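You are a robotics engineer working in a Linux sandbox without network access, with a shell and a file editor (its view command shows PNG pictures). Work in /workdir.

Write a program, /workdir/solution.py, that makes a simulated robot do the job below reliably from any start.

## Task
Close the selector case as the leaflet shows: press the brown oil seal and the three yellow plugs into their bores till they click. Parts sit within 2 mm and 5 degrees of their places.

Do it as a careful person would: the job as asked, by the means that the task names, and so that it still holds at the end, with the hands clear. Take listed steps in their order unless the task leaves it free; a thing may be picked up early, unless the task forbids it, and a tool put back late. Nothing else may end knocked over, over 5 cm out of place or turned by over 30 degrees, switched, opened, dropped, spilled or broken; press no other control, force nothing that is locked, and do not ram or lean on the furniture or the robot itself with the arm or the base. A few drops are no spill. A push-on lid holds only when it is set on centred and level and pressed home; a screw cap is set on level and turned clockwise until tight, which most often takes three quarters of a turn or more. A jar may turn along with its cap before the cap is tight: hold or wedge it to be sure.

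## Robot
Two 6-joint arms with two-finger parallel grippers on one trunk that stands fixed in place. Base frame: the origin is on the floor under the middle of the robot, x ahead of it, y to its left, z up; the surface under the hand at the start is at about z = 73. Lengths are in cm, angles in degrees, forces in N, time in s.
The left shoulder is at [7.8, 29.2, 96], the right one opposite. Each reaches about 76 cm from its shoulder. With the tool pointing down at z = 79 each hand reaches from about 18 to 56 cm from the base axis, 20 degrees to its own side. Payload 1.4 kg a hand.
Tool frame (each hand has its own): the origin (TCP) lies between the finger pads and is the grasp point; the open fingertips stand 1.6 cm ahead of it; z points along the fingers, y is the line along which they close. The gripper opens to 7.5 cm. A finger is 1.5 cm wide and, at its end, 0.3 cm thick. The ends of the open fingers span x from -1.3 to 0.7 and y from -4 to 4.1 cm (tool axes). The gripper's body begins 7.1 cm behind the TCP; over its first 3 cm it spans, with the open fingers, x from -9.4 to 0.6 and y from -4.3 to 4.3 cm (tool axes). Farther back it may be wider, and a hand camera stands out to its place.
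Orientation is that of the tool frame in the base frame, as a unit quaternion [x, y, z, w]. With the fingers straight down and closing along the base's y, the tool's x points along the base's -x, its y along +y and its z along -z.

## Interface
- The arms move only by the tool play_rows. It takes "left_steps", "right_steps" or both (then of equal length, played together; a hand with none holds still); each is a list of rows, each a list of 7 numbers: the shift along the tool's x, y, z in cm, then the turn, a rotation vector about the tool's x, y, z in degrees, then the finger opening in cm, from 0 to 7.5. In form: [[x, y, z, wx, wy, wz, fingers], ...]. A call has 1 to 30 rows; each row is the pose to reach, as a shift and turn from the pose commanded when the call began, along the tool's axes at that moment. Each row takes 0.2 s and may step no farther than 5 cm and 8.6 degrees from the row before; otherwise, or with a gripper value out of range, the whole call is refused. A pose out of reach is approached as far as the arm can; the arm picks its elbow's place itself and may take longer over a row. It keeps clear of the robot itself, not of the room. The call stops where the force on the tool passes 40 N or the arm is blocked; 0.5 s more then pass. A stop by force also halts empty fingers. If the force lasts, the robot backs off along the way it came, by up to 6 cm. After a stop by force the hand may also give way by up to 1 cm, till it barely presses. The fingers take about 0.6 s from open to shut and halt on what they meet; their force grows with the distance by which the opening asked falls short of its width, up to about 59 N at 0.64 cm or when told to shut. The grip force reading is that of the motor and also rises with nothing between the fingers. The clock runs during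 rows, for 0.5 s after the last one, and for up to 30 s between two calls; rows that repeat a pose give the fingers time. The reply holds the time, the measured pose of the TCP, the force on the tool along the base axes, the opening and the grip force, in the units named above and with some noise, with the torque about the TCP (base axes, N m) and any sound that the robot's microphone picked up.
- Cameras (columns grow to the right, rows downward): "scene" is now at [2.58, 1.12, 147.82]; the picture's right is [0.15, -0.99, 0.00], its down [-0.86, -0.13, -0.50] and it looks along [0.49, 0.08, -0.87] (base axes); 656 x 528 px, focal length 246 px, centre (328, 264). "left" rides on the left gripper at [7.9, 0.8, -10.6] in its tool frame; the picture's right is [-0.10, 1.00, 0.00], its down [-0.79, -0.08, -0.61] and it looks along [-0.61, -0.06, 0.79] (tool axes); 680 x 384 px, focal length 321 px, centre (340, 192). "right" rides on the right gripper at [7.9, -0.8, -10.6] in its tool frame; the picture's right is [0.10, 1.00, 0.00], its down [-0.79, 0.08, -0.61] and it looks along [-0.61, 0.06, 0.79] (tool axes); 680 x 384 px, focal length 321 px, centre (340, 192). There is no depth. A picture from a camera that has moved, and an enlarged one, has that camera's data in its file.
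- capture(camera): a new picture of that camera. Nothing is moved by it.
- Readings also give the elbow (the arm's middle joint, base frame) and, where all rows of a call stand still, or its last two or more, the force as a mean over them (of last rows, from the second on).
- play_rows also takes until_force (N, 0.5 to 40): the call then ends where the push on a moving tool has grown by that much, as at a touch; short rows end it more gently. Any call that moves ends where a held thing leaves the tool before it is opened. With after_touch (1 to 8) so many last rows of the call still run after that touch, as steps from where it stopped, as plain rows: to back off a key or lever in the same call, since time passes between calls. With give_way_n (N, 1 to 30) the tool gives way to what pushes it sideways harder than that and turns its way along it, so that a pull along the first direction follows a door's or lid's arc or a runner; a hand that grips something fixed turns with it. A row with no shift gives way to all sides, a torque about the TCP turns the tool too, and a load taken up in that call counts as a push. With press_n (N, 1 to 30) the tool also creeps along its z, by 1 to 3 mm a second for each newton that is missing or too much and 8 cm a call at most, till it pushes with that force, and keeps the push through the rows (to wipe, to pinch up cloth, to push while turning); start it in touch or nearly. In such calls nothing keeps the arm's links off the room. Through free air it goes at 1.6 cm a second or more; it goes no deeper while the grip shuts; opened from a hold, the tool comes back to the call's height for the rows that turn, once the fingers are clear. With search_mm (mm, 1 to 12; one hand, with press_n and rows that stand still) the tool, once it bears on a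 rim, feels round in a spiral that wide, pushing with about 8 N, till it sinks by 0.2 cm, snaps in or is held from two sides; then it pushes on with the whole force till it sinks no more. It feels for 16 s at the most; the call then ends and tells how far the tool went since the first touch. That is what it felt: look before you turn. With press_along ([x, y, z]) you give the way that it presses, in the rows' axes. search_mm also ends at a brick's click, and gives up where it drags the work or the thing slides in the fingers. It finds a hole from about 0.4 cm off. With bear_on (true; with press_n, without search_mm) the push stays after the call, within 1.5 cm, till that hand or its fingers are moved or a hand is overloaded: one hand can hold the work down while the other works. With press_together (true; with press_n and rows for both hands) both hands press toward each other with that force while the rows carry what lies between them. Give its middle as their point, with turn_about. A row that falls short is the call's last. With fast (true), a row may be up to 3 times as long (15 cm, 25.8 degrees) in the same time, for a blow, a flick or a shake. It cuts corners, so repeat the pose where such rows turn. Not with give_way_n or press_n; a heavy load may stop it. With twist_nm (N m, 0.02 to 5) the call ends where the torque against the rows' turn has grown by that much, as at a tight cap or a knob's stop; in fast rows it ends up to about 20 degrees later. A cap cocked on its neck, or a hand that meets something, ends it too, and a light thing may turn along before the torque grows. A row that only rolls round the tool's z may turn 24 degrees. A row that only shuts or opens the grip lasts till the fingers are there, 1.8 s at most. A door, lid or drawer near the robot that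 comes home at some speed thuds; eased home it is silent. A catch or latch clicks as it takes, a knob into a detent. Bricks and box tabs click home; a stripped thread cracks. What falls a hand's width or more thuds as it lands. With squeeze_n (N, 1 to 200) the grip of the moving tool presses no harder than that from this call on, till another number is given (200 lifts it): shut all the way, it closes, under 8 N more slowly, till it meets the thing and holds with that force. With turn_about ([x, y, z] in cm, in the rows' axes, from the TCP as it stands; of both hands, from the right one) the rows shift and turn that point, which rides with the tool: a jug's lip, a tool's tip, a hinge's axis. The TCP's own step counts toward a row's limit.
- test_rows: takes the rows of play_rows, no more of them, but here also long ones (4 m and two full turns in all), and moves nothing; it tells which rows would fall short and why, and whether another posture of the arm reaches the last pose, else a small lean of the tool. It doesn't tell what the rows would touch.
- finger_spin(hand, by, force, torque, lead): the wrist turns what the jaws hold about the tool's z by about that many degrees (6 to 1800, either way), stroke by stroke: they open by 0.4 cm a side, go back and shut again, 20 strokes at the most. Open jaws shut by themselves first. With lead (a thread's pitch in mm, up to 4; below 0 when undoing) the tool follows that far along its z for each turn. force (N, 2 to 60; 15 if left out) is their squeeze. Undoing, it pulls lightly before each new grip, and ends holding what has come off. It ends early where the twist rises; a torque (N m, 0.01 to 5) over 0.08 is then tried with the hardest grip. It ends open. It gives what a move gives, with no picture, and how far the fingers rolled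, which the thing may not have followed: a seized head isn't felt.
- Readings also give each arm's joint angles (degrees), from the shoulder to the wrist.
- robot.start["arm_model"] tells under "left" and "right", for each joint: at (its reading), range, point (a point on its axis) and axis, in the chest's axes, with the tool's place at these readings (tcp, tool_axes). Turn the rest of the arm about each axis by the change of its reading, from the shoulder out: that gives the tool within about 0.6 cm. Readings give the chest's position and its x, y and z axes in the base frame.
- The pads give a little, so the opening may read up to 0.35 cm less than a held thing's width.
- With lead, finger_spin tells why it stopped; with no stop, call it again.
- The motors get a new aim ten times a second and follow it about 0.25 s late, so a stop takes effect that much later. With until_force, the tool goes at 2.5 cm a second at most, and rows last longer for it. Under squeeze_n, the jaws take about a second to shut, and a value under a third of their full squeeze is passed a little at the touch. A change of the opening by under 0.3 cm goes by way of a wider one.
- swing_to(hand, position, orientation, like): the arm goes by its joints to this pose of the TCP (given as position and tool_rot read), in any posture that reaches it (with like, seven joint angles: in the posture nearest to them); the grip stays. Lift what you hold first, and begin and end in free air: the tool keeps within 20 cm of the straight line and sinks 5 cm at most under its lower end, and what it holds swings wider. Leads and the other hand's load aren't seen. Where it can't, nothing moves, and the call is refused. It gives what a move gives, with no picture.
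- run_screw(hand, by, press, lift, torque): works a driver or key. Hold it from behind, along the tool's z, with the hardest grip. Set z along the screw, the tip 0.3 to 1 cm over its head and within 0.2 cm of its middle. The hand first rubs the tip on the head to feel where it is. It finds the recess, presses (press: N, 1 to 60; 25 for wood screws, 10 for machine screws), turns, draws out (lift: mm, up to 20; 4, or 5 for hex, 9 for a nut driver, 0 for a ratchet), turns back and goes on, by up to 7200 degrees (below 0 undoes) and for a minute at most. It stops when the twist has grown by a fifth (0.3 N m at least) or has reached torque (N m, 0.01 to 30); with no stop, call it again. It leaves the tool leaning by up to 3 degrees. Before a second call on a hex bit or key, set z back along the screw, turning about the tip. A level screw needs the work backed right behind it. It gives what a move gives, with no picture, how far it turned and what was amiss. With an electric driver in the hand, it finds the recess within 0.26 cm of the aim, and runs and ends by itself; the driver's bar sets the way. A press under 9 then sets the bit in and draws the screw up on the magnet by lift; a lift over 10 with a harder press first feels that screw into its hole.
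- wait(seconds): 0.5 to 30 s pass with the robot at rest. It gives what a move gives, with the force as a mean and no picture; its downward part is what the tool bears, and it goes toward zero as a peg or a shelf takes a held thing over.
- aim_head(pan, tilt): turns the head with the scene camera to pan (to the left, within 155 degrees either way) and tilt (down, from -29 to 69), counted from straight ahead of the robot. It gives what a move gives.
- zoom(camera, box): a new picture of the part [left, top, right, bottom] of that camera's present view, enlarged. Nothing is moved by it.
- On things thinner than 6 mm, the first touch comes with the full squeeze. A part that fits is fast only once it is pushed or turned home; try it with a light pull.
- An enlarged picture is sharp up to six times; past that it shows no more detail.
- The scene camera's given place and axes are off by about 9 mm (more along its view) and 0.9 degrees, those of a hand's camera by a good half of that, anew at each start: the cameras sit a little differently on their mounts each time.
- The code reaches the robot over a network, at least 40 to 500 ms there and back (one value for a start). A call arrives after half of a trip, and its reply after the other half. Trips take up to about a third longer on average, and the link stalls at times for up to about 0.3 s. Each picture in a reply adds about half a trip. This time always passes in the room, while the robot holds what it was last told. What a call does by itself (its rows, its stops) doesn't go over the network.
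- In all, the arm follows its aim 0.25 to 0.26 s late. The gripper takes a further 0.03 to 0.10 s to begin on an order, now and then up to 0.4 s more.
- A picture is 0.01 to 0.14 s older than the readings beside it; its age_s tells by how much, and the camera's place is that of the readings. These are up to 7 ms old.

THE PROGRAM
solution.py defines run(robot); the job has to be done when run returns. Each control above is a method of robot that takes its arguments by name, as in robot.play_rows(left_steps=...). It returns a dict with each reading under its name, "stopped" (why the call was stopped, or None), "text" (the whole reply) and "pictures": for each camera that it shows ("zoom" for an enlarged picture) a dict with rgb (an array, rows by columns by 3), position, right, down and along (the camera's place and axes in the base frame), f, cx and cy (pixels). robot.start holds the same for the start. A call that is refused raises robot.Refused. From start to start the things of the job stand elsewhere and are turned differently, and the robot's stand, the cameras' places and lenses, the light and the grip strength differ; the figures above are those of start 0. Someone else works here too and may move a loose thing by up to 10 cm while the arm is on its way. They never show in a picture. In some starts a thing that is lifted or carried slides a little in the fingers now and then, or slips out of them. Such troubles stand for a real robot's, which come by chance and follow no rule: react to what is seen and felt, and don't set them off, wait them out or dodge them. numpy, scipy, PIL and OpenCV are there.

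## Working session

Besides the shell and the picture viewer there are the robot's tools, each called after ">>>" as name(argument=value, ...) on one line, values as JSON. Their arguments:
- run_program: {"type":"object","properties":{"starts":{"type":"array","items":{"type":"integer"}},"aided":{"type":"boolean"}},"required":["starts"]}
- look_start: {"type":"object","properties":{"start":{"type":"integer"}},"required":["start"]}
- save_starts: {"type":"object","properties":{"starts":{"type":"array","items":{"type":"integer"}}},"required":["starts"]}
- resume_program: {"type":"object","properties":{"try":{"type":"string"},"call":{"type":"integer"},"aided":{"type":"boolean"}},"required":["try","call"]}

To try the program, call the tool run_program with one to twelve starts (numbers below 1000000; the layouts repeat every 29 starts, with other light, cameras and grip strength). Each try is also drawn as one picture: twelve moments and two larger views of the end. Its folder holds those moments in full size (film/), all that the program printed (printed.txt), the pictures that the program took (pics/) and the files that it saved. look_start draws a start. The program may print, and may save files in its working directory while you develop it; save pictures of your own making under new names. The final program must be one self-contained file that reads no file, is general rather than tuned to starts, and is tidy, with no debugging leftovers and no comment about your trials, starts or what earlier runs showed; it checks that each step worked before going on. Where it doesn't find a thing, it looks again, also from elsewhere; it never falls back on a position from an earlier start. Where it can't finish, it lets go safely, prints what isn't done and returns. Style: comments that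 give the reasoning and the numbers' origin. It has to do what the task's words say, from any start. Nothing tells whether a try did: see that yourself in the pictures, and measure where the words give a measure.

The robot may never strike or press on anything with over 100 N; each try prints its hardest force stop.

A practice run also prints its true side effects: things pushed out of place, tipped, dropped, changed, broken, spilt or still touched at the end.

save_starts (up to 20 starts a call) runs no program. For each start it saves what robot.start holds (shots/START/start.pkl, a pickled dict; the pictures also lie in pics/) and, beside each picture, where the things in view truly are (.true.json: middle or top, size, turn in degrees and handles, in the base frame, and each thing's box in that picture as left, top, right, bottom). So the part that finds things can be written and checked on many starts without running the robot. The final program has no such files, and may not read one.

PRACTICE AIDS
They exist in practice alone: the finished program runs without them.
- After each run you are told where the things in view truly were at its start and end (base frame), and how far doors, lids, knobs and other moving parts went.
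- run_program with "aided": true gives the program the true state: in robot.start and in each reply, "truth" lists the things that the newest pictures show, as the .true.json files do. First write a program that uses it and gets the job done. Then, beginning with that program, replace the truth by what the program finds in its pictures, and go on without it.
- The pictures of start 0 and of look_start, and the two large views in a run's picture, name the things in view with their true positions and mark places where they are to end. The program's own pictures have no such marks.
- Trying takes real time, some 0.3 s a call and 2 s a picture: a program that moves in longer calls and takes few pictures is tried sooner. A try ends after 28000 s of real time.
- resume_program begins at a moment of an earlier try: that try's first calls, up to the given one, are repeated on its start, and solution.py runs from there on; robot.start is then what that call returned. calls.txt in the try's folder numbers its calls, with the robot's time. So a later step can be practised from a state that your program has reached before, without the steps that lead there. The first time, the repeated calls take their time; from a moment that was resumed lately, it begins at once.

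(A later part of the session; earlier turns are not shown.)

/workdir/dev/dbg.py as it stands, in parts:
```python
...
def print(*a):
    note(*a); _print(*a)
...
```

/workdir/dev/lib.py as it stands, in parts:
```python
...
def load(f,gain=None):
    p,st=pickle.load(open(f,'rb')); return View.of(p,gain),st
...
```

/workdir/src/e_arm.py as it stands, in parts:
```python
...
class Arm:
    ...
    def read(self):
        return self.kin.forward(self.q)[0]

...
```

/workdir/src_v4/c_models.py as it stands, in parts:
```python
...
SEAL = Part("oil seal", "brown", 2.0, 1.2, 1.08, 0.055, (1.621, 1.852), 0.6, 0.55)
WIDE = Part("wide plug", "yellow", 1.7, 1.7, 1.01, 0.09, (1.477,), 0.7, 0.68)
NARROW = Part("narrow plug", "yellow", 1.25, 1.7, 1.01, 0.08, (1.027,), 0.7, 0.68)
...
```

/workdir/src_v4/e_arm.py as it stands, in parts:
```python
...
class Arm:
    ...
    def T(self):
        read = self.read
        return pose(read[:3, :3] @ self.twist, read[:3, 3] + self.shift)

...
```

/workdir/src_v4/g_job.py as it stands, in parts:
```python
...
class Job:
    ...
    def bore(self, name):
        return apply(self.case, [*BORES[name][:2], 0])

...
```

View /workdir/start0/pics/000_scene.png

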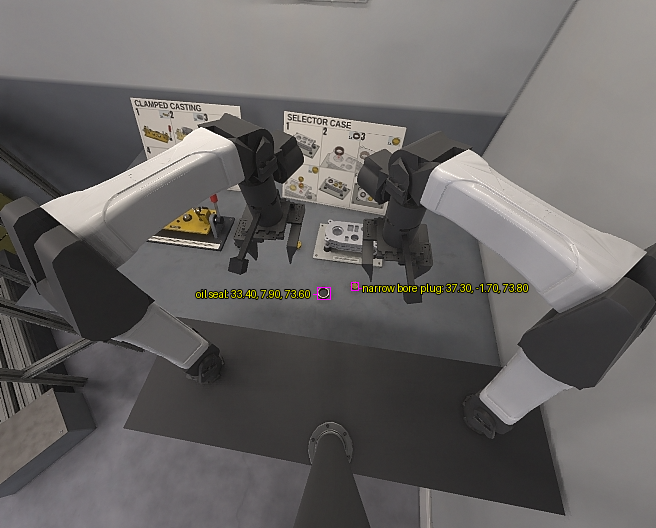

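```bash
cd /workdir; cut -c1-210 runs/030_start29/log.txt | head -150; ls runs/030_start29 | head -20; cat dev/lib.py dev/t14.py | head -60
```

```text
leaflet 1.00 [-9.3  17.19 -6.76] case [52.7  3.3 80.5] [ -0.    -0.   -89.25]
== oil seal seal t=7
scene 2 narrow plug 0.96 0.12 [ 50.97 -14.88  74.31] in case [18.07 -2.22 -5.8 ]
scene 3 wide plug 0.97 0.13 [48.98 22.72 74.56] in case [-19.43  -3.56  -5.8 ]
scene 6 narrow plug 0.95 0.10 [36.31  0.24 74.68] in case [  2.84 -16.44  -5.8 ]
scene 7 oil seal 0.97 0.10 [32.31  9.86 74.32] in case [ -6.84 -20.26  -6.3 ]
plan left h -37 lean 26 aside 0.0 direct cost 0.3 gap 2.0 elbow 137
  fingers 0.91
  case 8 1.00 0.11 shift [-1.36  1.94  0.2 ] twist [-0.27  0.17 -3.18] elbow 79
  case 9 1.00 0.13 shift [-1.36  1.94  0.2 ] twist [-0.25  0.18 -3.19] elbow 79
  part 10 0.72 0.23 [32.52  9.79 74.15] [-0.18  0.35] in tool [-0.1  -0.15 14.13] [-23.08  -0.3  -52.44]
    lag [-0.1  -0.11 -0.06  0.   -0.04 -0.05] [0.   0.   0.   0.08 0.   0.  ]
  part 11 0.93 0.20 [32.38  9.65 74.15] [0.16 0.02] in tool [ 0.73 -0.06  2.41] [-25.34  -0.02 -51.39]
  grasp err [-0.11  0.06  1.31] F [2.6 0.1 4.2] elbow 131
    lag [-0.07 -0.21 -0.1   0.    0.05 -0.13] [0.   0.   0.   0.24 0.   0.  ]
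  part 12 0.93 0.20 [32.39  9.62 74.12] [ 0.08 -0.02] in tool [0.16 0.02 1.09] [-25.1   -0.38 -51.5 ]
  grasp err [-0.04 -0.01 -0.12] F [ 0.8 -0.5  4.5] elbow 131
    lag [-0.15 -0.31 -0.03  0.   -0.06 -0.28] [0.   0.   0.   0.16 0.   0.  ]
  part 13 0.94 0.20 [32.36  9.64 74.14] [0.15 0.06] in tool [0.18 0.07 1.08] [-24.88   0.2  -51.61]
  grasp err [-0.01 -0.08 -0.13] F [1.4 0.5 3.8] elbow 131
    lag [-0.14 -0.35 -0.08  0.   -0.02 -0.15] [0.   0.   0.   0.23 0.   0.  ]
  part 14 0.91 0.18 [32.35  9.64 74.14] [0.15 0.02] in tool [ 0.19 -0.03  1.13] [-25.11   0.02 -51.5 ]
  grasp err [-0.03  0.03 -0.08] F [ 1.5 -0.3  4. ] elbow 131
  width 3.84 59.2
  part 15 0.84 0.22 [32.36  9.63 74.12] [0.19 0.03] in tool [0.14 0.01 1.14] [-25.11  -0.04 -51.5 ]
  part 16 0.83 0.20 [32.52  9.7  87.73] [ 0.74 -0.44] in tool [0.14 0.01 1.14] [-25.08  -0.11 -51.52]
  part 17 0.73 0.29 [52.8   8.41 88.73] [-0.8  0.4] in tool [0.14 0.01 1.14] [-25.13  -0.09 -51.49]
    lag [-0.07 -0.24  0.07  0.    0.11  0.02] [0.   0.   0.   0.12 0.   0.  ]
  case 18 0.99 0.09 shift [-1.18  2.37  0.21] twist [-0.21  0.18 -3.39] elbow 67
  part 19 0.70 0.27 [53.07  8.83 83.63] [-0.25  0.38] in tool [0.15 0.01 1.14] [-25.11  -0.09 -51.5 ]
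  offset [0.34 0.44 1.93] tilt 0.5 clicks 0 F [0.8, 1.1, 2.4] [-1.6, 0.7, 0.8]
    lag [-0.07 -0.18  0.08  0.    0.08 -0.04] [0.   0.   0.   0.13 0.   0.  ]
  case 20 0.96 0.09 shift [-1.16  2.36  0.18] twist [-0.15  0.16 -3.38] elbow 69
  part 21 0.75 0.26 [52.83  8.36 82.22] [-0.16  0.13] in tool [0.14 0.01 1.14] [-25.14  -0.1  -51.49]
  offset [ 0.1  -0.03  0.52] tilt 0.2 clicks 0 F [0.9, -0.6, 2.6] [-1.5, 0.4, 0.6]
    lag [-0.07 -0.11  0.15  0.    0.04 -0.09] [0.   0.   0.   0.05 0.   0.  ]
  case 22 0.98 0.09 shift [-1.16  2.37  0.22] twist [-0.16  0.15 -3.33] elbow 69
  part 23 0.74 0.28 [52.79  8.39 82.38] [-0.15  0.05] in tool [0.14 0.01 1.14] [-25.14  -0.06 -51.49]
  offset [ 0.06 -0.    0.68] tilt 0.2 clicks 0 F [0.6, 0.4, 3.1] [-1.6, 1.8, 0.9]
 press 7
  case 24 0.94 0.09 shift [-1.16  2.35  0.25] twist [-0.18  0.08 -3.33] elbow 70
  part 25 0.75 0.26 [52.77  8.37 81.25] [-0.12 -0.08] in tool [0.15 0.01 1.14] [-25.21  -0.04 -51.45]
  offset [ 0.03 -0.02 -0.45] tilt 0.1 clicks 0 F [1.9, 0.1, 9.4] [-0.9, 0.3, 0.6]
    truth oil seal [53.7, 6.2, 80.7] 0 [80.0, 81.3]
  case 26 0.94 0.09 shift [-1.16  2.35  0.25] twist [-0.18  0.07 -3.33] elbow 70
  part 27 0.72 0.26 [52.77  8.37 81.25] [-0.08 -0.08] in tool [0.14 0.01 1.14] [-25.25  -0.02 -51.43]
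  offset [ 0.04 -0.02 -0.45] tilt 0.1 clicks 0 F [1.9, 0.1, 9.4] [-0.9, 0.3, 0.6]
  case 28 0.98 0.09 shift [-1.22  2.31  0.06] twist [-0.34  0.34 -3.41] elbow 69
  part 29 0.80 0.19 [52.76  8.39 81.24] [ 0.1  -0.08] in tool [-2.52 -0.19  3.56] [-18.95   0.58 -54.07]
  offset [ 0.02  0.   -0.46] tilt 0.1 clicks 0 F [9.9, -4.8, -0.1] [0.1, 1.0, 0.6]
    truth oil seal [53.7, 6.2, 80.6] 0 [80.0, 81.2]
    lag [-0.1  -0.06  0.23  0.   -0.01 -0.05] [ 0.    0.    0.   -0.02  0.    0.  ]
  case 30 1.00 0.09 shift [-1.15  2.35  0.19] twist [-0.13  0.16 -3.36] elbow 66
  rim err [0.12 0.05 1.34]
 rim press 16
  !! 64 play_rows None ['heard: snap']
F [ 1.1 -1.  17.9]
  case 32 0.98 0.09 shift [-1.2   2.29  0.05] twist [-0.25  0.28 -3.39] elbow 69
  part 33 0.81 0.19 [52.73  8.41 81.13] [ 0.13 -0.06] in tool [-2.37 -0.05  3.69] [-19.26   0.1  -53.96]
  offset [-0.01  0.02 -0.57] tilt 0.1 clicks 1 F [10.8, -5.4, 0.2] [-0.7, -0.3, 0.1]
    truth oil seal [53.7, 6.2, 80.5] 0 [79.9, 81.1]
== wide plug wide t=126
scene 35 narrow plug 0.96 0.11 [ 50.99 -14.88  74.29] in case [18.06 -2.22 -5.8 ]
scene 36 wide plug 0.97 0.13 [48.97 22.72 74.57] in case [-19.43  -3.56  -5.8 ]
scene 39 narrow plug 0.95 0.12 [36.3   0.24 74.7 ] in case [  2.84 -16.44  -5.8 ]
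plan left h -10 lean 26 aside 0.0 direct cost 0.4 gap 3.7 elbow 105
  part 40 0.93 0.15 [49.02 22.72 74.41] [-0.24 -0.13] in tool [ 0.51 -0.91 14.77] [-24.36   0.35 -51.86]
    lag [-0.13 -0.08  0.24  0.   -0.06 -0.13] [ 0.   0.   0.  -0.1  0.   0. ]
  part 41 0.98 0.12 [49.08 22.6  74.35] [ 0.03 -0.29] in tool [ 0.69 -0.08  2.49] [-25.18  -0.07 -51.47]
  grasp err [-0.18  0.08  1.5 ] F [0.9 1.1 4. ] elbow 104
    lag [-0.14 -0.09  0.14  0.   -0.06 -0.08] [0.   0.   0.   0.02 0.   0.  ]
  part 42 0.95 0.12 [49.09 22.6  74.36] [ 0.05 -0.28] in tool [ 0.08 -0.    1.01] [-25.16   0.07 -51.48]
  grasp err [-0.07  0.   -0.1 ] F [1.1 0.5 3.4] elbow 104
  width 3.22 58.9
  part 43 0.77 0.17 [49.1  22.6  74.35] [ 0.04 -0.31] in tool [0.07 0.01 1.  ] [-25.17   0.03 -51.47]
  part 44 0.82 0.16 [49.04 22.67 87.73] [ 1.2 -0.5] in tool [0.05 0.01 1.02] [-25.2    0.01 -51.46]
  part 45 0.79 0.15 [50.81  2.08 89.47] [-1.    1.07] in tool [0.05 0.01 1.02] [-25.08   0.12 -51.51]
    lag [-0.12 -0.05  0.26  0.    0.01 -0.11] [ 0.    0.    0.   -0.04  0.    0.  ]
  case 46 0.99 0.10 shift [-1.07  2.32  0.15] twist [-0.29  0.2  -3.32] elbow 60
  part 47 0.75 0.14 [51.01  2.31 84.03] [-0.12  0.27] in tool [0.05 0.   1.02] [-25.13   0.14 -51.49]
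  offset [ 0.2  -0.05  1.83] tilt 0.3 clicks 1 F [0.6, 0.1, 3.4] [-0.5, -0.1, 0.1]
    lag [-0.15  0.14  0.07  0.   -0.06 -0.12] [0.   0.   0.   0.11 0.   0.  ]
  case 48 0.93 0.10 shift [-1.1   2.33  0.13] twist [-0.23  0.19 -3.27] elbow 63
  part 49 0.77 0.15 [50.8   2.34 82.8 ] [-0.38  0.11] in tool [0.06 0.   1.02] [-25.13   0.14 -51.49]
  offset [-0.01 -0.01  0.6 ] tilt 0.4 clicks 0 F [1.8, 0.5, 2.9] [-0.4, -0.1, 0.1]
 press 7
  !! 102 play_rows None ['heard: snap']
    truth oil seal [53.7, 6.2, 80.5] 0 [79.9, 81.1]
    truth wide bore plug [51.7, 0.2, 80.7] 0 [79.8, 81.5]
  case 50 0.97 0.11 shift [-1.14  2.27 -0.06] twist [-0.33  0.41 -3.26] elbow 63
  part 51 0.93 0.13 [50.81  2.35 81.51] [-0.19  0.15] in tool [-2.86 -0.04  3.09] [-18.26   0.5  -54.31]
  offset [ 0.    0.   -0.69] tilt 0.2 clicks 1 F [8.0, -5.8, -0.5] [-0.6, 0.2, 0.3]
    truth oil seal [53.7, 6.2, 80.5] 0 [79.9, 81.1]
    truth wide bore plug [51.7, 0.2, 80.7] 0 [79.8, 81.5]
== narrow plug far t=194
scene 53 narrow plug 0.96 0.12 [ 50.97 -14.88  74.32] in case [18.07 -2.22 -5.8 ]
scene 55 narrow plug 0.94 0.11 [36.32  0.24 74.66] in case [  2.84 -16.44  -5.8 ]
plan right h 19 lean 30 aside 0.0 direct cost 1.1 gap 3.9 elbow 103
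plan right h 45 lean 30 aside 0.0 direct cost 1.1 gap 6.2 elbow 116
  fingers 0.88
  case 56 1.00 0.12 shift [-0.73  1.58 -0.31] twist [ 1.04  3.65 -3.  ] elbow 64
  case 57 1.00 0.12 shift [-0.72  1.58 -0.3 ] twist [ 1.05  3.66 -3.  ] elbow 64
  part 58 0.94 0.13 [36.05  0.89 74.92] [-0.1  -0.48] in tool [-0.26  1.81 13.28] [-26.33  -0.56 -50.88]
    lag [ 0.   -0.05  0.13  0.   -0.03  0.01] [ 0.    0.    0.   -0.34  0.    0.  ]
  part 59 0.92 0.11 [36.02  0.88 74.85] [-0.25 -0.  ] in tool [0.78 0.03 2.45] [-28.27   0.39 -49.83]
  grasp err [-0.13 -0.04  1.48] F [ 1.3 -0.6  3.5] elbow 121
    lag [-0.03 -0.14  0.05  0.   -0.14  0.03] [ 0.    0.    0.   -0.21  0.    0.  ]
  part 60 0.92 0.15 [36.02  0.94 74.84] [-0.28 -0.05] in tool [-0.05  0.06  1.01] [-28.51  -0.25 -49.7 ]
  grasp err [-0.13 -0.06 -0.17] F [ 1.3 -1.3  4.2] elbow 122
    lag [-0.05 -0.16  0.05  0.   -0.15  0.04] [ 0.    0.    0.   -0.26  0.    0.  ]
  part 61 0.93 0.14 [36.03  0.95 74.84] [-0.27 -0.  ] in tool [ 0.06 -0.03  1.1 ] [-28.53  -0.   -49.68]
  grasp err [-0.08  0.03 -0.05] F [1.  0.1 3.8] elbow 121
  width 2.33 58.7
  part 62 0.71 0.12 [35.98  0.97 74.85] [-0.14 -0.03] in tool [ 0.04 -0.    1.05] [-28.58  -0.05 -49.66]
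  part 63 0.78 0.14 [36.23  0.99 88.15] [0.23 0.16] in tool [ 0.05 -0.    1.04] [-28.6   -0.12 -49.65]
  part 64 0.72 0.19 [55.18 -0.2  89.78] [-1.78 -0.76] in tool [0.03 0.   1.08] [-28.47  -0.09 -49.72]
    lag [-0.02 -0.09  0.22  0.   -0.04 -0.  ] [ 0.    0.    0.   -0.37  0.    0.  ]
  case 65 0.99 0.10 shift [-0.63  1.47 -0.51] twist [ 0.9   3.59 -2.62] elbow 65
  part 66 0.67 0.18 [55.05 -0.25 83.86] [ 0.07 -0.59] in tool [0.04 0.   1.06] [-28.6   -0.05 -49.65]
  offset [ 0.19 -0.02  1.66] tilt 0.6 clicks 1 F [1.1, -0.2, 0.4] [0.6, -1.0, 3.5]
    lag [-0.02  0.01  0.21  0.   -0.05  0.09] [ 0.    0.    0.   -0.34  0.    0.  ]
  case 67 0.98 0.11 shift [-0.63  1.48 -0.52] twist [ 0.78  3.64 -2.69] elbow 67
  part 68 0.66 0.15 [54.92 -0.19 82.84] [-0.22  0.06] in tool [0.04 0.   1.05] [-28.68   0.02 -49.6 ]
  offset [0.08 0.02 0.64] tilt 0.2 clicks 0 F [0.3, 0.2, 0.8] [1.0, -0.9, 2.9]
 press 7
  case 69 0.93 0.11 shift [-0.63  1.44 -0.39] twist [ 0.8   3.62 -2.74] elbow 68
  part 70 0.72 0.15 [54.9  -0.17 81.99] [-0.16 -0.01] in tool [0.03 0.   1.07] [-28.62  -0.13 -49.64]
  offset [ 0.05  0.04 -0.21] tilt 0.2 clicks 0 F [1.1, -0.4, 0.8] [0.2, -2.0, 9.1]
 press 16
  !! 150 play_rows None ['heard: snap']
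    truth oil seal [53.7, 6.2, 80.5] 0 [79.9, 81.1]
    truth wide bore plug [51.7, 0.2, 80.7] 0 [79.8, 81.5]
    truth narrow bore plug [55.7, -2.4, 80.6] 0 [79.8, 81.5]
  case 71 0.99 0.11 shift [-0.64  1.54 -0.47] twist [ 0.94  3.61 -2.71] elbow 61
  part 72 0.88 0.15 [54.87 -0.2  81.46] [-0.14 -0.1 ] in tool [-1.53 -0.04  4.28] [-21.31  -0.21 -53.18]
  offset [ 0.02  0.01 -0.74] tilt 0.2 clicks 1 F [0.5, -0.4, 0.3] [-6.5, -4.6, -2.5]
    truth oil seal [53.7, 6.2, 80.5] 0 [79.9, 81.1]
    truth wide bore plug [51.7, 0.2, 80.7] 0 [79.8, 81.5]
    truth narrow bore plug [55.7, -2.4, 80.6] 0 [79.8, 81.5]
== narrow plug near t=281
scene 74 narrow plug 0.96 0.12 [ 50.99 -14.88  74.29] in case [18.06 -2.22 -5.8 ]
plan right h 19 lean 26 aside 0.0 direct cost 0.5 gap 3.9 elbow 102
  part 75 0.91 0.12 [ 50.86 -15.14  74.52] [-0.24  0.4 ] in tool [ 0.35 -0.46 14.63] [-24.34   1.22 -51.85]
    lag [-0.04 -0.08  0.17  0.   -0.14 -0.  ] [ 0.    0.    0.   -0.21  0.    0.  ]
  part 76 0.97 0.10 [ 50.8  -14.88  74.5 ] [-0.07  0.33] in tool [0.76 0.28 2.29] [-25.25  -0.2  -51.43]
  grasp err [-0.03 -0.26  1.35] F [ 1.2 -0.1  3.6] elbow 101
    lag [-0.02 -0.08  0.01  0.   -0.13  0.03] [ 0.    0.    0.   -0.03  0.    0.  ]
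  part 77 0.93 0.11 [ 50.8  -14.85  74.45] [0.01 0.28] in tool [0.05 0.05 1.03] [-25.19  -0.09 -51.46]
  grasp err [-0.11 -0.05 -0.09] F [0.  0.  3.2] elbow 102
  width 2.31 59.2
calls.txt
film
film.png
log.txt
pics
printed.txt
solution.py
v001_scene.pkl
v002_scene.pkl
v003_scene.pkl
v004_scene.pkl
v005_scene.pkl
v006_scene.pkl
v007_scene.pkl
v008_case.pkl
v009_case.pkl
v010_part.pkl
v011_part.pkl
v012_part.pkl
v013_part.pkl
import pickle,glob,json,time,sys,os
for _f in sorted(glob.glob('/workdir/src/[a-f]_*.py')): exec(compile(open(_f).read(),_f,'exec'))
np.set_printoptions(linewidth=200,suppress=True,precision=2)
def load(f,gain=None):
    p,st=pickle.load(open(f,'rb')); return View.of(p,gain),st
def draw(view,items,name=None,scale=1):
    im=cv2.resize(np.uint8(np.clip(view.rgb,0,255)),None,fx=scale,fy=scale,interpolation=cv2.INTER_CUBIC)
    for k,(T,o) in enumerate(items):
        for u in (view.project(apply(T,o.points))+.5)*scale-.5:
            if np.all(np.abs(u)<1e4): cv2.circle(im,(int(round(u[0]*16)),int(round(u[1]*16))),10,[(255,0,0),(0,255,255),(0,255,0),(255,0,255),(0,0,255)][k%5],-1,cv2.LINE_AA,4)
    if name: cv2.imwrite(name,im[...,::-1])
    return im
def sheet(ims,cols,name='/workdir/pics/z.png',width=2000):
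    h=max(i.shape[0] for i in ims);w=max(i.shape[1] for i in ims)
    W=np.zeros((h*((len(ims)+cols-1)//cols),w*cols,3),np.uint8)
    for k,i in enumerate(ims): W[k//cols*h:k//cols*h+i.shape[0],k%cols*w:k%cols*w+i.shape[1]]=i
    if W.shape[1]>width: W=cv2.resize(W,None,fx=width/W.shape[1],fy=width/W.shape[1],interpolation=cv2.INTER_AREA)
    cv2.imwrite(name,W[...,::-1])
def survey_dir(s): return f'/workdir/runs/00{8 if s<10 else 9}_start{s}/'
from lib import *
lay=pickle.load(open('lay.pkl','rb'))
def spheres(w):
    f=[(0.1,0.1,1.2,0.5),(-0.5,0.2,0,1.1),(-1.1,0.5,-2,1.7),(-1.8,1.0,-4.5,2.4)]
    S=[(x,s*(w/2+y),z,r) for x,y,z,r in f for s in (-1,1)]
    S+=[(x,y,-9,2.4) for x in (-7.4,-4.4,-1.4) for y in (-3,0,3)]+[(-4.4,0,-13,3.5),(-4.4,0,-17,3.5),(4,0,-11.5,1.5),(8.5,0,-11.4,2.8)]
    return np.array(S)
def boxdist(P,T,lo,hi):
    L=apply(inv(T),P); d=np.maximum(np.array(lo)-L,L-np.array(hi))
    return np.linalg.norm(np.maximum(d,0),axis=-1)+np.minimum(d.max(-1),0)
def truth(s):
    tr={}
    for f in glob.glob(f'../shots/{s}/pics/*.true.json'):
        for t in json.load(open(f))['things']:
            if 'plug' in t['name'] or 'seal' in t['name']: tr[tuple(t['centre'])]={'oil ':SEAL,'wide':WIDE,'narr':NARROW}[t['name'][:4]]
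    return tr
def layout(s):
    v0,st=load(survey_dir(s)+'s0.pkl'); v,st=load(survey_dir(s)+'s1.pkl',v0.gain)
    C,L=lay[s]; cases=pickle.load(open('cases.pkl','rb')); v.T=C@inv(cases[s])@v.T
    sp=np.array([p for l,p in coloured_spots(v,C)]); tr=truth(s)
    e=np.median([min((p-c for p in sp),key=np.linalg.norm) for c in tr],0); e[2]=0
    return shifted(C,-e),shifted(L,-e),tr
if __name__=='__main__':
  for s in map(int,sys.argv[1:]):
    C,L,tr=layout(s); st=pickle.load(open(f'../shots/{s}/start.pkl','rb'))
    obst=[(C,(-9.1,-4.9,-8),(9.1,4.7,0)),(C,(-12.6,-7.9,-8),(11.5,7.7,-6.5)),(L@pose(rot([-29,0,0]),[0,0,0]),(-21,0,0),(21,1,31)),(np.eye(4),(-8,-41,86),(15,41,90)),(np.eye(4),(-999,-999,0),(999,999,73))]
    print(s,'case',C[:2,3],'leaf',(inv(C)@L)[:2,3])
    for c,part in tr.items():
        top=np.array([c[0],c[1],73+part.height]); S=spheres(2*part.radius+2)
        res=[]
        for side in ('left','right'):
            K=Kinematics(st,side); d=top[:2]-K.points[0,:2]; r=np.linalg.norm(d); b=math.degrees(math.atan2(d[1],d[0]))
            if r>72: continue
            if apply(inv(C),top)[1]<6: continue
            for tau in (0,-10,10,-20,20,-30,30):
                best=[]
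                for dh in range(-130,131,10):
                    for lam in range(-35,56,5):
                        R=rot([0,0,b+dh])@rot([tau,0,0])@tool_axes(0,lam)
                        G=pose(R,top-0.7*UP-R@[0.65 if lam>0 else -0.45,0,1.6])
                        P=apply(G,S[:,:3]); 
```

```bash
cd /workdir; grep -n -A8 "def park" src_v1/* src_v2/* src_v3/* | cut -c1-220; for d in runs/0{25,26,29,30}_start*; do echo -n "$(basename $d): $(grep -o "snap" $d/log.txt | wc -l)/$(grep -o "pop" $d/log.txt | wc -l)  "; done; echo; cat runs/0{25,26,29,30}_start*/log.txt | grep -o "heard: [^]]*" | sort | uniq -c; python - <<'E'
import pickle,glob
for s in range(20):
    st=pickle.load(open(f'shots/{s}/start.pkl','rb')); print(s,st['head pan, tilt'],end='; ')
E
```

```text
src_v1/g_job.py:16:    def park(self, arm):
src_v1/g_job.py-17-        heading = self.heading if arm.base[1] * self.heading < 0 else self.heading / 3
src_v1/g_job.py-18-        arm.swing(pose(tool_axes(heading, 35), np.r_[arm.base[:2], 110] + 23 * rot([0, 0, heading])[:, 0]))
src_v1/g_job.py-19-
src_v1/g_job.py-20-    def scene(self, middle, f):
src_v1/g_job.py-21-        view = self.link.zoom("scene", self.lens.size, middle, f / self.lens.f)
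src_v1/g_job.py-22-        view.T = view.T @ self.head_mount
src_v1/g_job.py-23-        return view
src_v1/g_job.py-24-
--
src_v2/g_job.py:19:    def park(self, arm):
src_v2/g_job.py-20-        if not arm.parked:
src_v2/g_job.py-21-            heading = self.heading if arm.base[1] * self.heading < 0 else self.heading / 3
src_v2/g_job.py-22-            arm.swing(pose(tool_axes(heading, 35), np.r_[arm.base[:2], 110] + 23 * rot([0, 0, heading])[:, 0]))
src_v2/g_job.py-23-            arm.parked = True
src_v2/g_job.py-24-
src_v2/g_job.py-25-    def scene(self, middle, f):
src_v2/g_job.py-26-        view = self.link.zoom("scene", self.lens.size, middle, f / self.lens.f)
src_v2/g_job.py-27-        view.T = view.T @ self.head_mount
--
src_v3/g_job.py:32:    def park(self, arm):
src_v3/g_job.py-33-        if not arm.parked:
src_v3/g_job.py-34-            heading = self.heading if arm.base[1] * self.heading < 0 else self.heading / 3
src_v3/g_job.py-35-            arm.swing(pose(tool_axes(heading, 35), np.r_[arm.base[:2], 110] + 23 * rot([0, 0, heading])[:, 0]))
src_v3/g_job.py-36-            arm.parked = True
src_v3/g_job.py-37-
src_v3/g_job.py-38-    def scene(self, middle, f):
src_v3/g_job.py-39-        view = self.link.zoom("scene", self.lens.size, middle, f / self.lens.f)
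src_v3/g_job.py-40-        view.T = view.T @ self.head_mount
025_start1: 4/0  025_start13: 4/0  025_start14: 4/0  025_start15: 1/0  025_start16: 4/0  025_start17: 4/0  025_start18: 4/0  025_start19: 4/0  025_start2: 4/0  025_start3: 4/0  026_start15: 4/0  026_start29: 4/0  026_start30: 4/0  026_start32: 5/1  026_start33: 4/0  026_start34: 4/0  026_start35: 4/0  026_start36: 4/0  026_start37: 4/0  026_start38: 4/0  026_start39: 4/0  026_start42: 3/0  029_start30: 4/0  029_start32: 3/0  029_start34: 4/0  029_start42: 4/0  029_start44: 4/0  029_start46: 4/0  029_start47: 4/0  029_start59: 4/0  029_start61: 3/0  029_start63: 4/0  029_start71: 4/0  029_start76: 4/0  030_start119: 4/0  030_start29: 4/0  030_start31: 4/0  030_start32: 4/0  030_start44: 4/0  030_start59: 4/0  030_start61: 4/0  030_start63: 4/0  030_start71: 4/0  030_start76: 4/0  030_start88: 4/0  030_start90: 4/0  
      1 heard: pop'
    179 heard: snap'
0 [8.8, 60.3]; 1 [-3.2, 56.1]; 2 [10.2, 56.7]; 3 [26.2, 51.4]; 4 [-0.6, 57.7]; 5 [-31.3, 58.8]; 6 [-6.3, 58.6]; 7 [-2.2, 55.8]; 8 [4.9, 58.8]; 9 [5.0, 58.5]; 10 [0.2, 60.2]; 11 [-1.0, 57.7]; 12 [-1.3, 53.2]; 13 [50.8, 60.6]; 14 [-43.4, 58.4]; 15 [6.1, 56.6]; 16 [-11.3, 60.0]; 17 [-41.1, 57.0]; 18 [8.9, 51.8]; 19 [-7.2, 60.6]; 
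```

```bash
cd /workdir/dev; cat > t23.py <<'E'
# line-of-sight depth of released parts, from the logs
from lib import *
import re
rows=[]
for d in sorted(glob.glob('../runs/030_start*')+glob.glob('../runs/029_start*')):
    L=open(d+'/log.txt').read().splitlines(); part=None
    for i,l in enumerate(L):
        if l.startswith('=='): part={'oil':SEAL,'wide':WIDE,'narrow':NARROW}[l.split()[1]]
        if l.startswith('  offset') and L[i-1].startswith('  part'):
            v=[np.array(x.split(),float) for x in re.findall(r'\[([^\]]*)\]',L[i-1])]
            if v[2][2]<2.2: continue
            n=int(L[i-1].split()[1]); T=pickle.load(open(glob.glob(f'{d}/v{n:03d}_*.pkl')[0],'rb'))['T']
            off=np.array(re.findall(r'\[([^\]]*)\]',l)[0].split(),float); tilt=float(l.split('tilt')[1].split()[0]); clicks=int(l.split('clicks')[1].split()[0])
            top=v[0]; foot=top-part.height*np.r_[np.radians(v[1]),1]; bore=foot-off
            eye=T[:3,3]; ray=top-eye; t=(bore-eye)[:2]@ray[:2]/(ray[:2]@ray[:2]); z=(eye+t*ray)[2]
            proud=z-(bore[2]+part.height-part.depth)
            rows.append((part.name,clicks,proud,part.depth+off[2],tilt,np.hypot(*off[:2])))
for name in ('oil seal','wide plug','narrow plug'):
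    for c in (0,1):
        a=np.array([r[2:] for r in rows if r[0]==name and (r[1]>0)==c])
        if len(a): print(name,c,len(a),'\n los',np.sort(a[:,0]),'\n scale',np.sort(a[:,1]),'\n tilt',np.sort(a[:,2]),'\n aside',a[:,3].max())
E
python t23.py
```

```text
oil seal 0 24 
 los [0.01 0.02 0.03 0.09 0.11 0.11 0.11 0.11 0.12 0.12 0.13 0.14 0.14 0.14 0.15 0.15 0.15 0.16 0.16 0.16 0.16 0.17 0.17 0.2 ] 
 scale [0.   0.02 0.02 0.08 0.08 0.09 0.1  0.1  0.1  0.12 0.12 0.12 0.12 0.12 0.12 0.13 0.13 0.13 0.13 0.13 0.13 0.14 0.14 0.15] 
 tilt [0.  0.  0.1 0.1 0.1 0.1 0.1 0.1 0.1 0.1 0.1 0.1 0.1 0.1 0.1 0.1 0.2 0.2 0.2 0.2 0.2 0.2 0.2 0.3] 
 aside 0.1044030650891055
oil seal 1 24 
 los [-0.    0.    0.01  0.01  0.01  0.01  0.01  0.01  0.02  0.02  0.02  0.02  0.02  0.02  0.02  0.02  0.02  0.02  0.02  0.02  0.02  0.03  0.03  0.03] 
 scale [0.   0.01 0.01 0.01 0.01 0.01 0.01 0.02 0.02 0.02 0.03 0.03 0.04 0.04 0.05 0.06 0.06 0.07 0.07 0.07 0.08 0.1  0.11 0.11] 
 tilt [0.  0.  0.  0.  0.1 0.1 0.1 0.1 0.1 0.1 0.1 0.1 0.1 0.1 0.1 0.2 0.2 0.2 0.2 0.2 0.2 0.2 0.2 0.2] 
 aside 0.14422205101855956
wide plug 1 24 
 los [0.01 0.01 0.01 0.01 0.02 0.02 0.02 0.02 0.02 0.02 0.02 0.02 0.02 0.02 0.02 0.02 0.03 0.03 0.03 0.03 0.03 0.03 0.04 0.04] 
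 scale [-0.02 -0.02 -0.01  0.    0.01  0.01  0.01  0.01  0.02  0.02  0.02  0.02  0.02  0.02  0.02  0.03  0.03  0.03  0.03  0.03  0.03  0.03  0.03  0.04] 
 tilt [0.2 0.2 0.2 0.2 0.2 0.3 0.3 0.3 0.3 0.3 0.3 0.3 0.3 0.3 0.3 0.3 0.3 0.3 0.3 0.4 0.4 0.4 0.4 0.4] 
 aside 0.0608276253029822
narrow plug 0 1 
 los [0.16] 
 scale [0.14] 
 tilt [0.5] 
 aside 0.022360679774997897
narrow plug 1 46 
 los [-0.03 -0.01 -0.01 -0.01 -0.01 -0.   -0.   -0.   -0.    0.    0.    0.    0.    0.    0.    0.    0.01  0.01  0.01  0.01  0.01  0.01  0.01  0.01  0.01  0.01  0.01  0.01  0.01  0.01  0.01  0.01  0.01
  0.01  0.01  0.01  0.02  0.02  0.02  0.02  0.02  0.03  0.04  0.05  0.09  0.11] 
 scale [-0.07 -0.07 -0.05 -0.04 -0.04 -0.04 -0.04 -0.03 -0.03 -0.03 -0.03 -0.03 -0.03 -0.02 -0.02 -0.02 -0.02 -0.02 -0.02 -0.02 -0.01 -0.01 -0.01 -0.01 -0.01 -0.01 -0.01 -0.01 -0.01 -0.01 -0.01 -0.01 -0.01
  0.    0.    0.    0.    0.01  0.02  0.02  0.02  0.02  0.02  0.03  0.03  0.09] 
 tilt [0.  0.  0.1 0.1 0.1 0.1 0.1 0.1 0.1 0.1 0.1 0.1 0.1 0.1 0.1 0.1 0.1 0.2 0.2 0.2 0.2 0.2 0.2 0.2 0.2 0.2 0.2 0.2 0.3 0.3 0.3 0.3 0.3 0.3 0.3 0.3 0.3 0.3 0.3 0.4 0.4 0.4 0.5 0.5 2.1 2.8] 
 aside 0.12369316876852982
```

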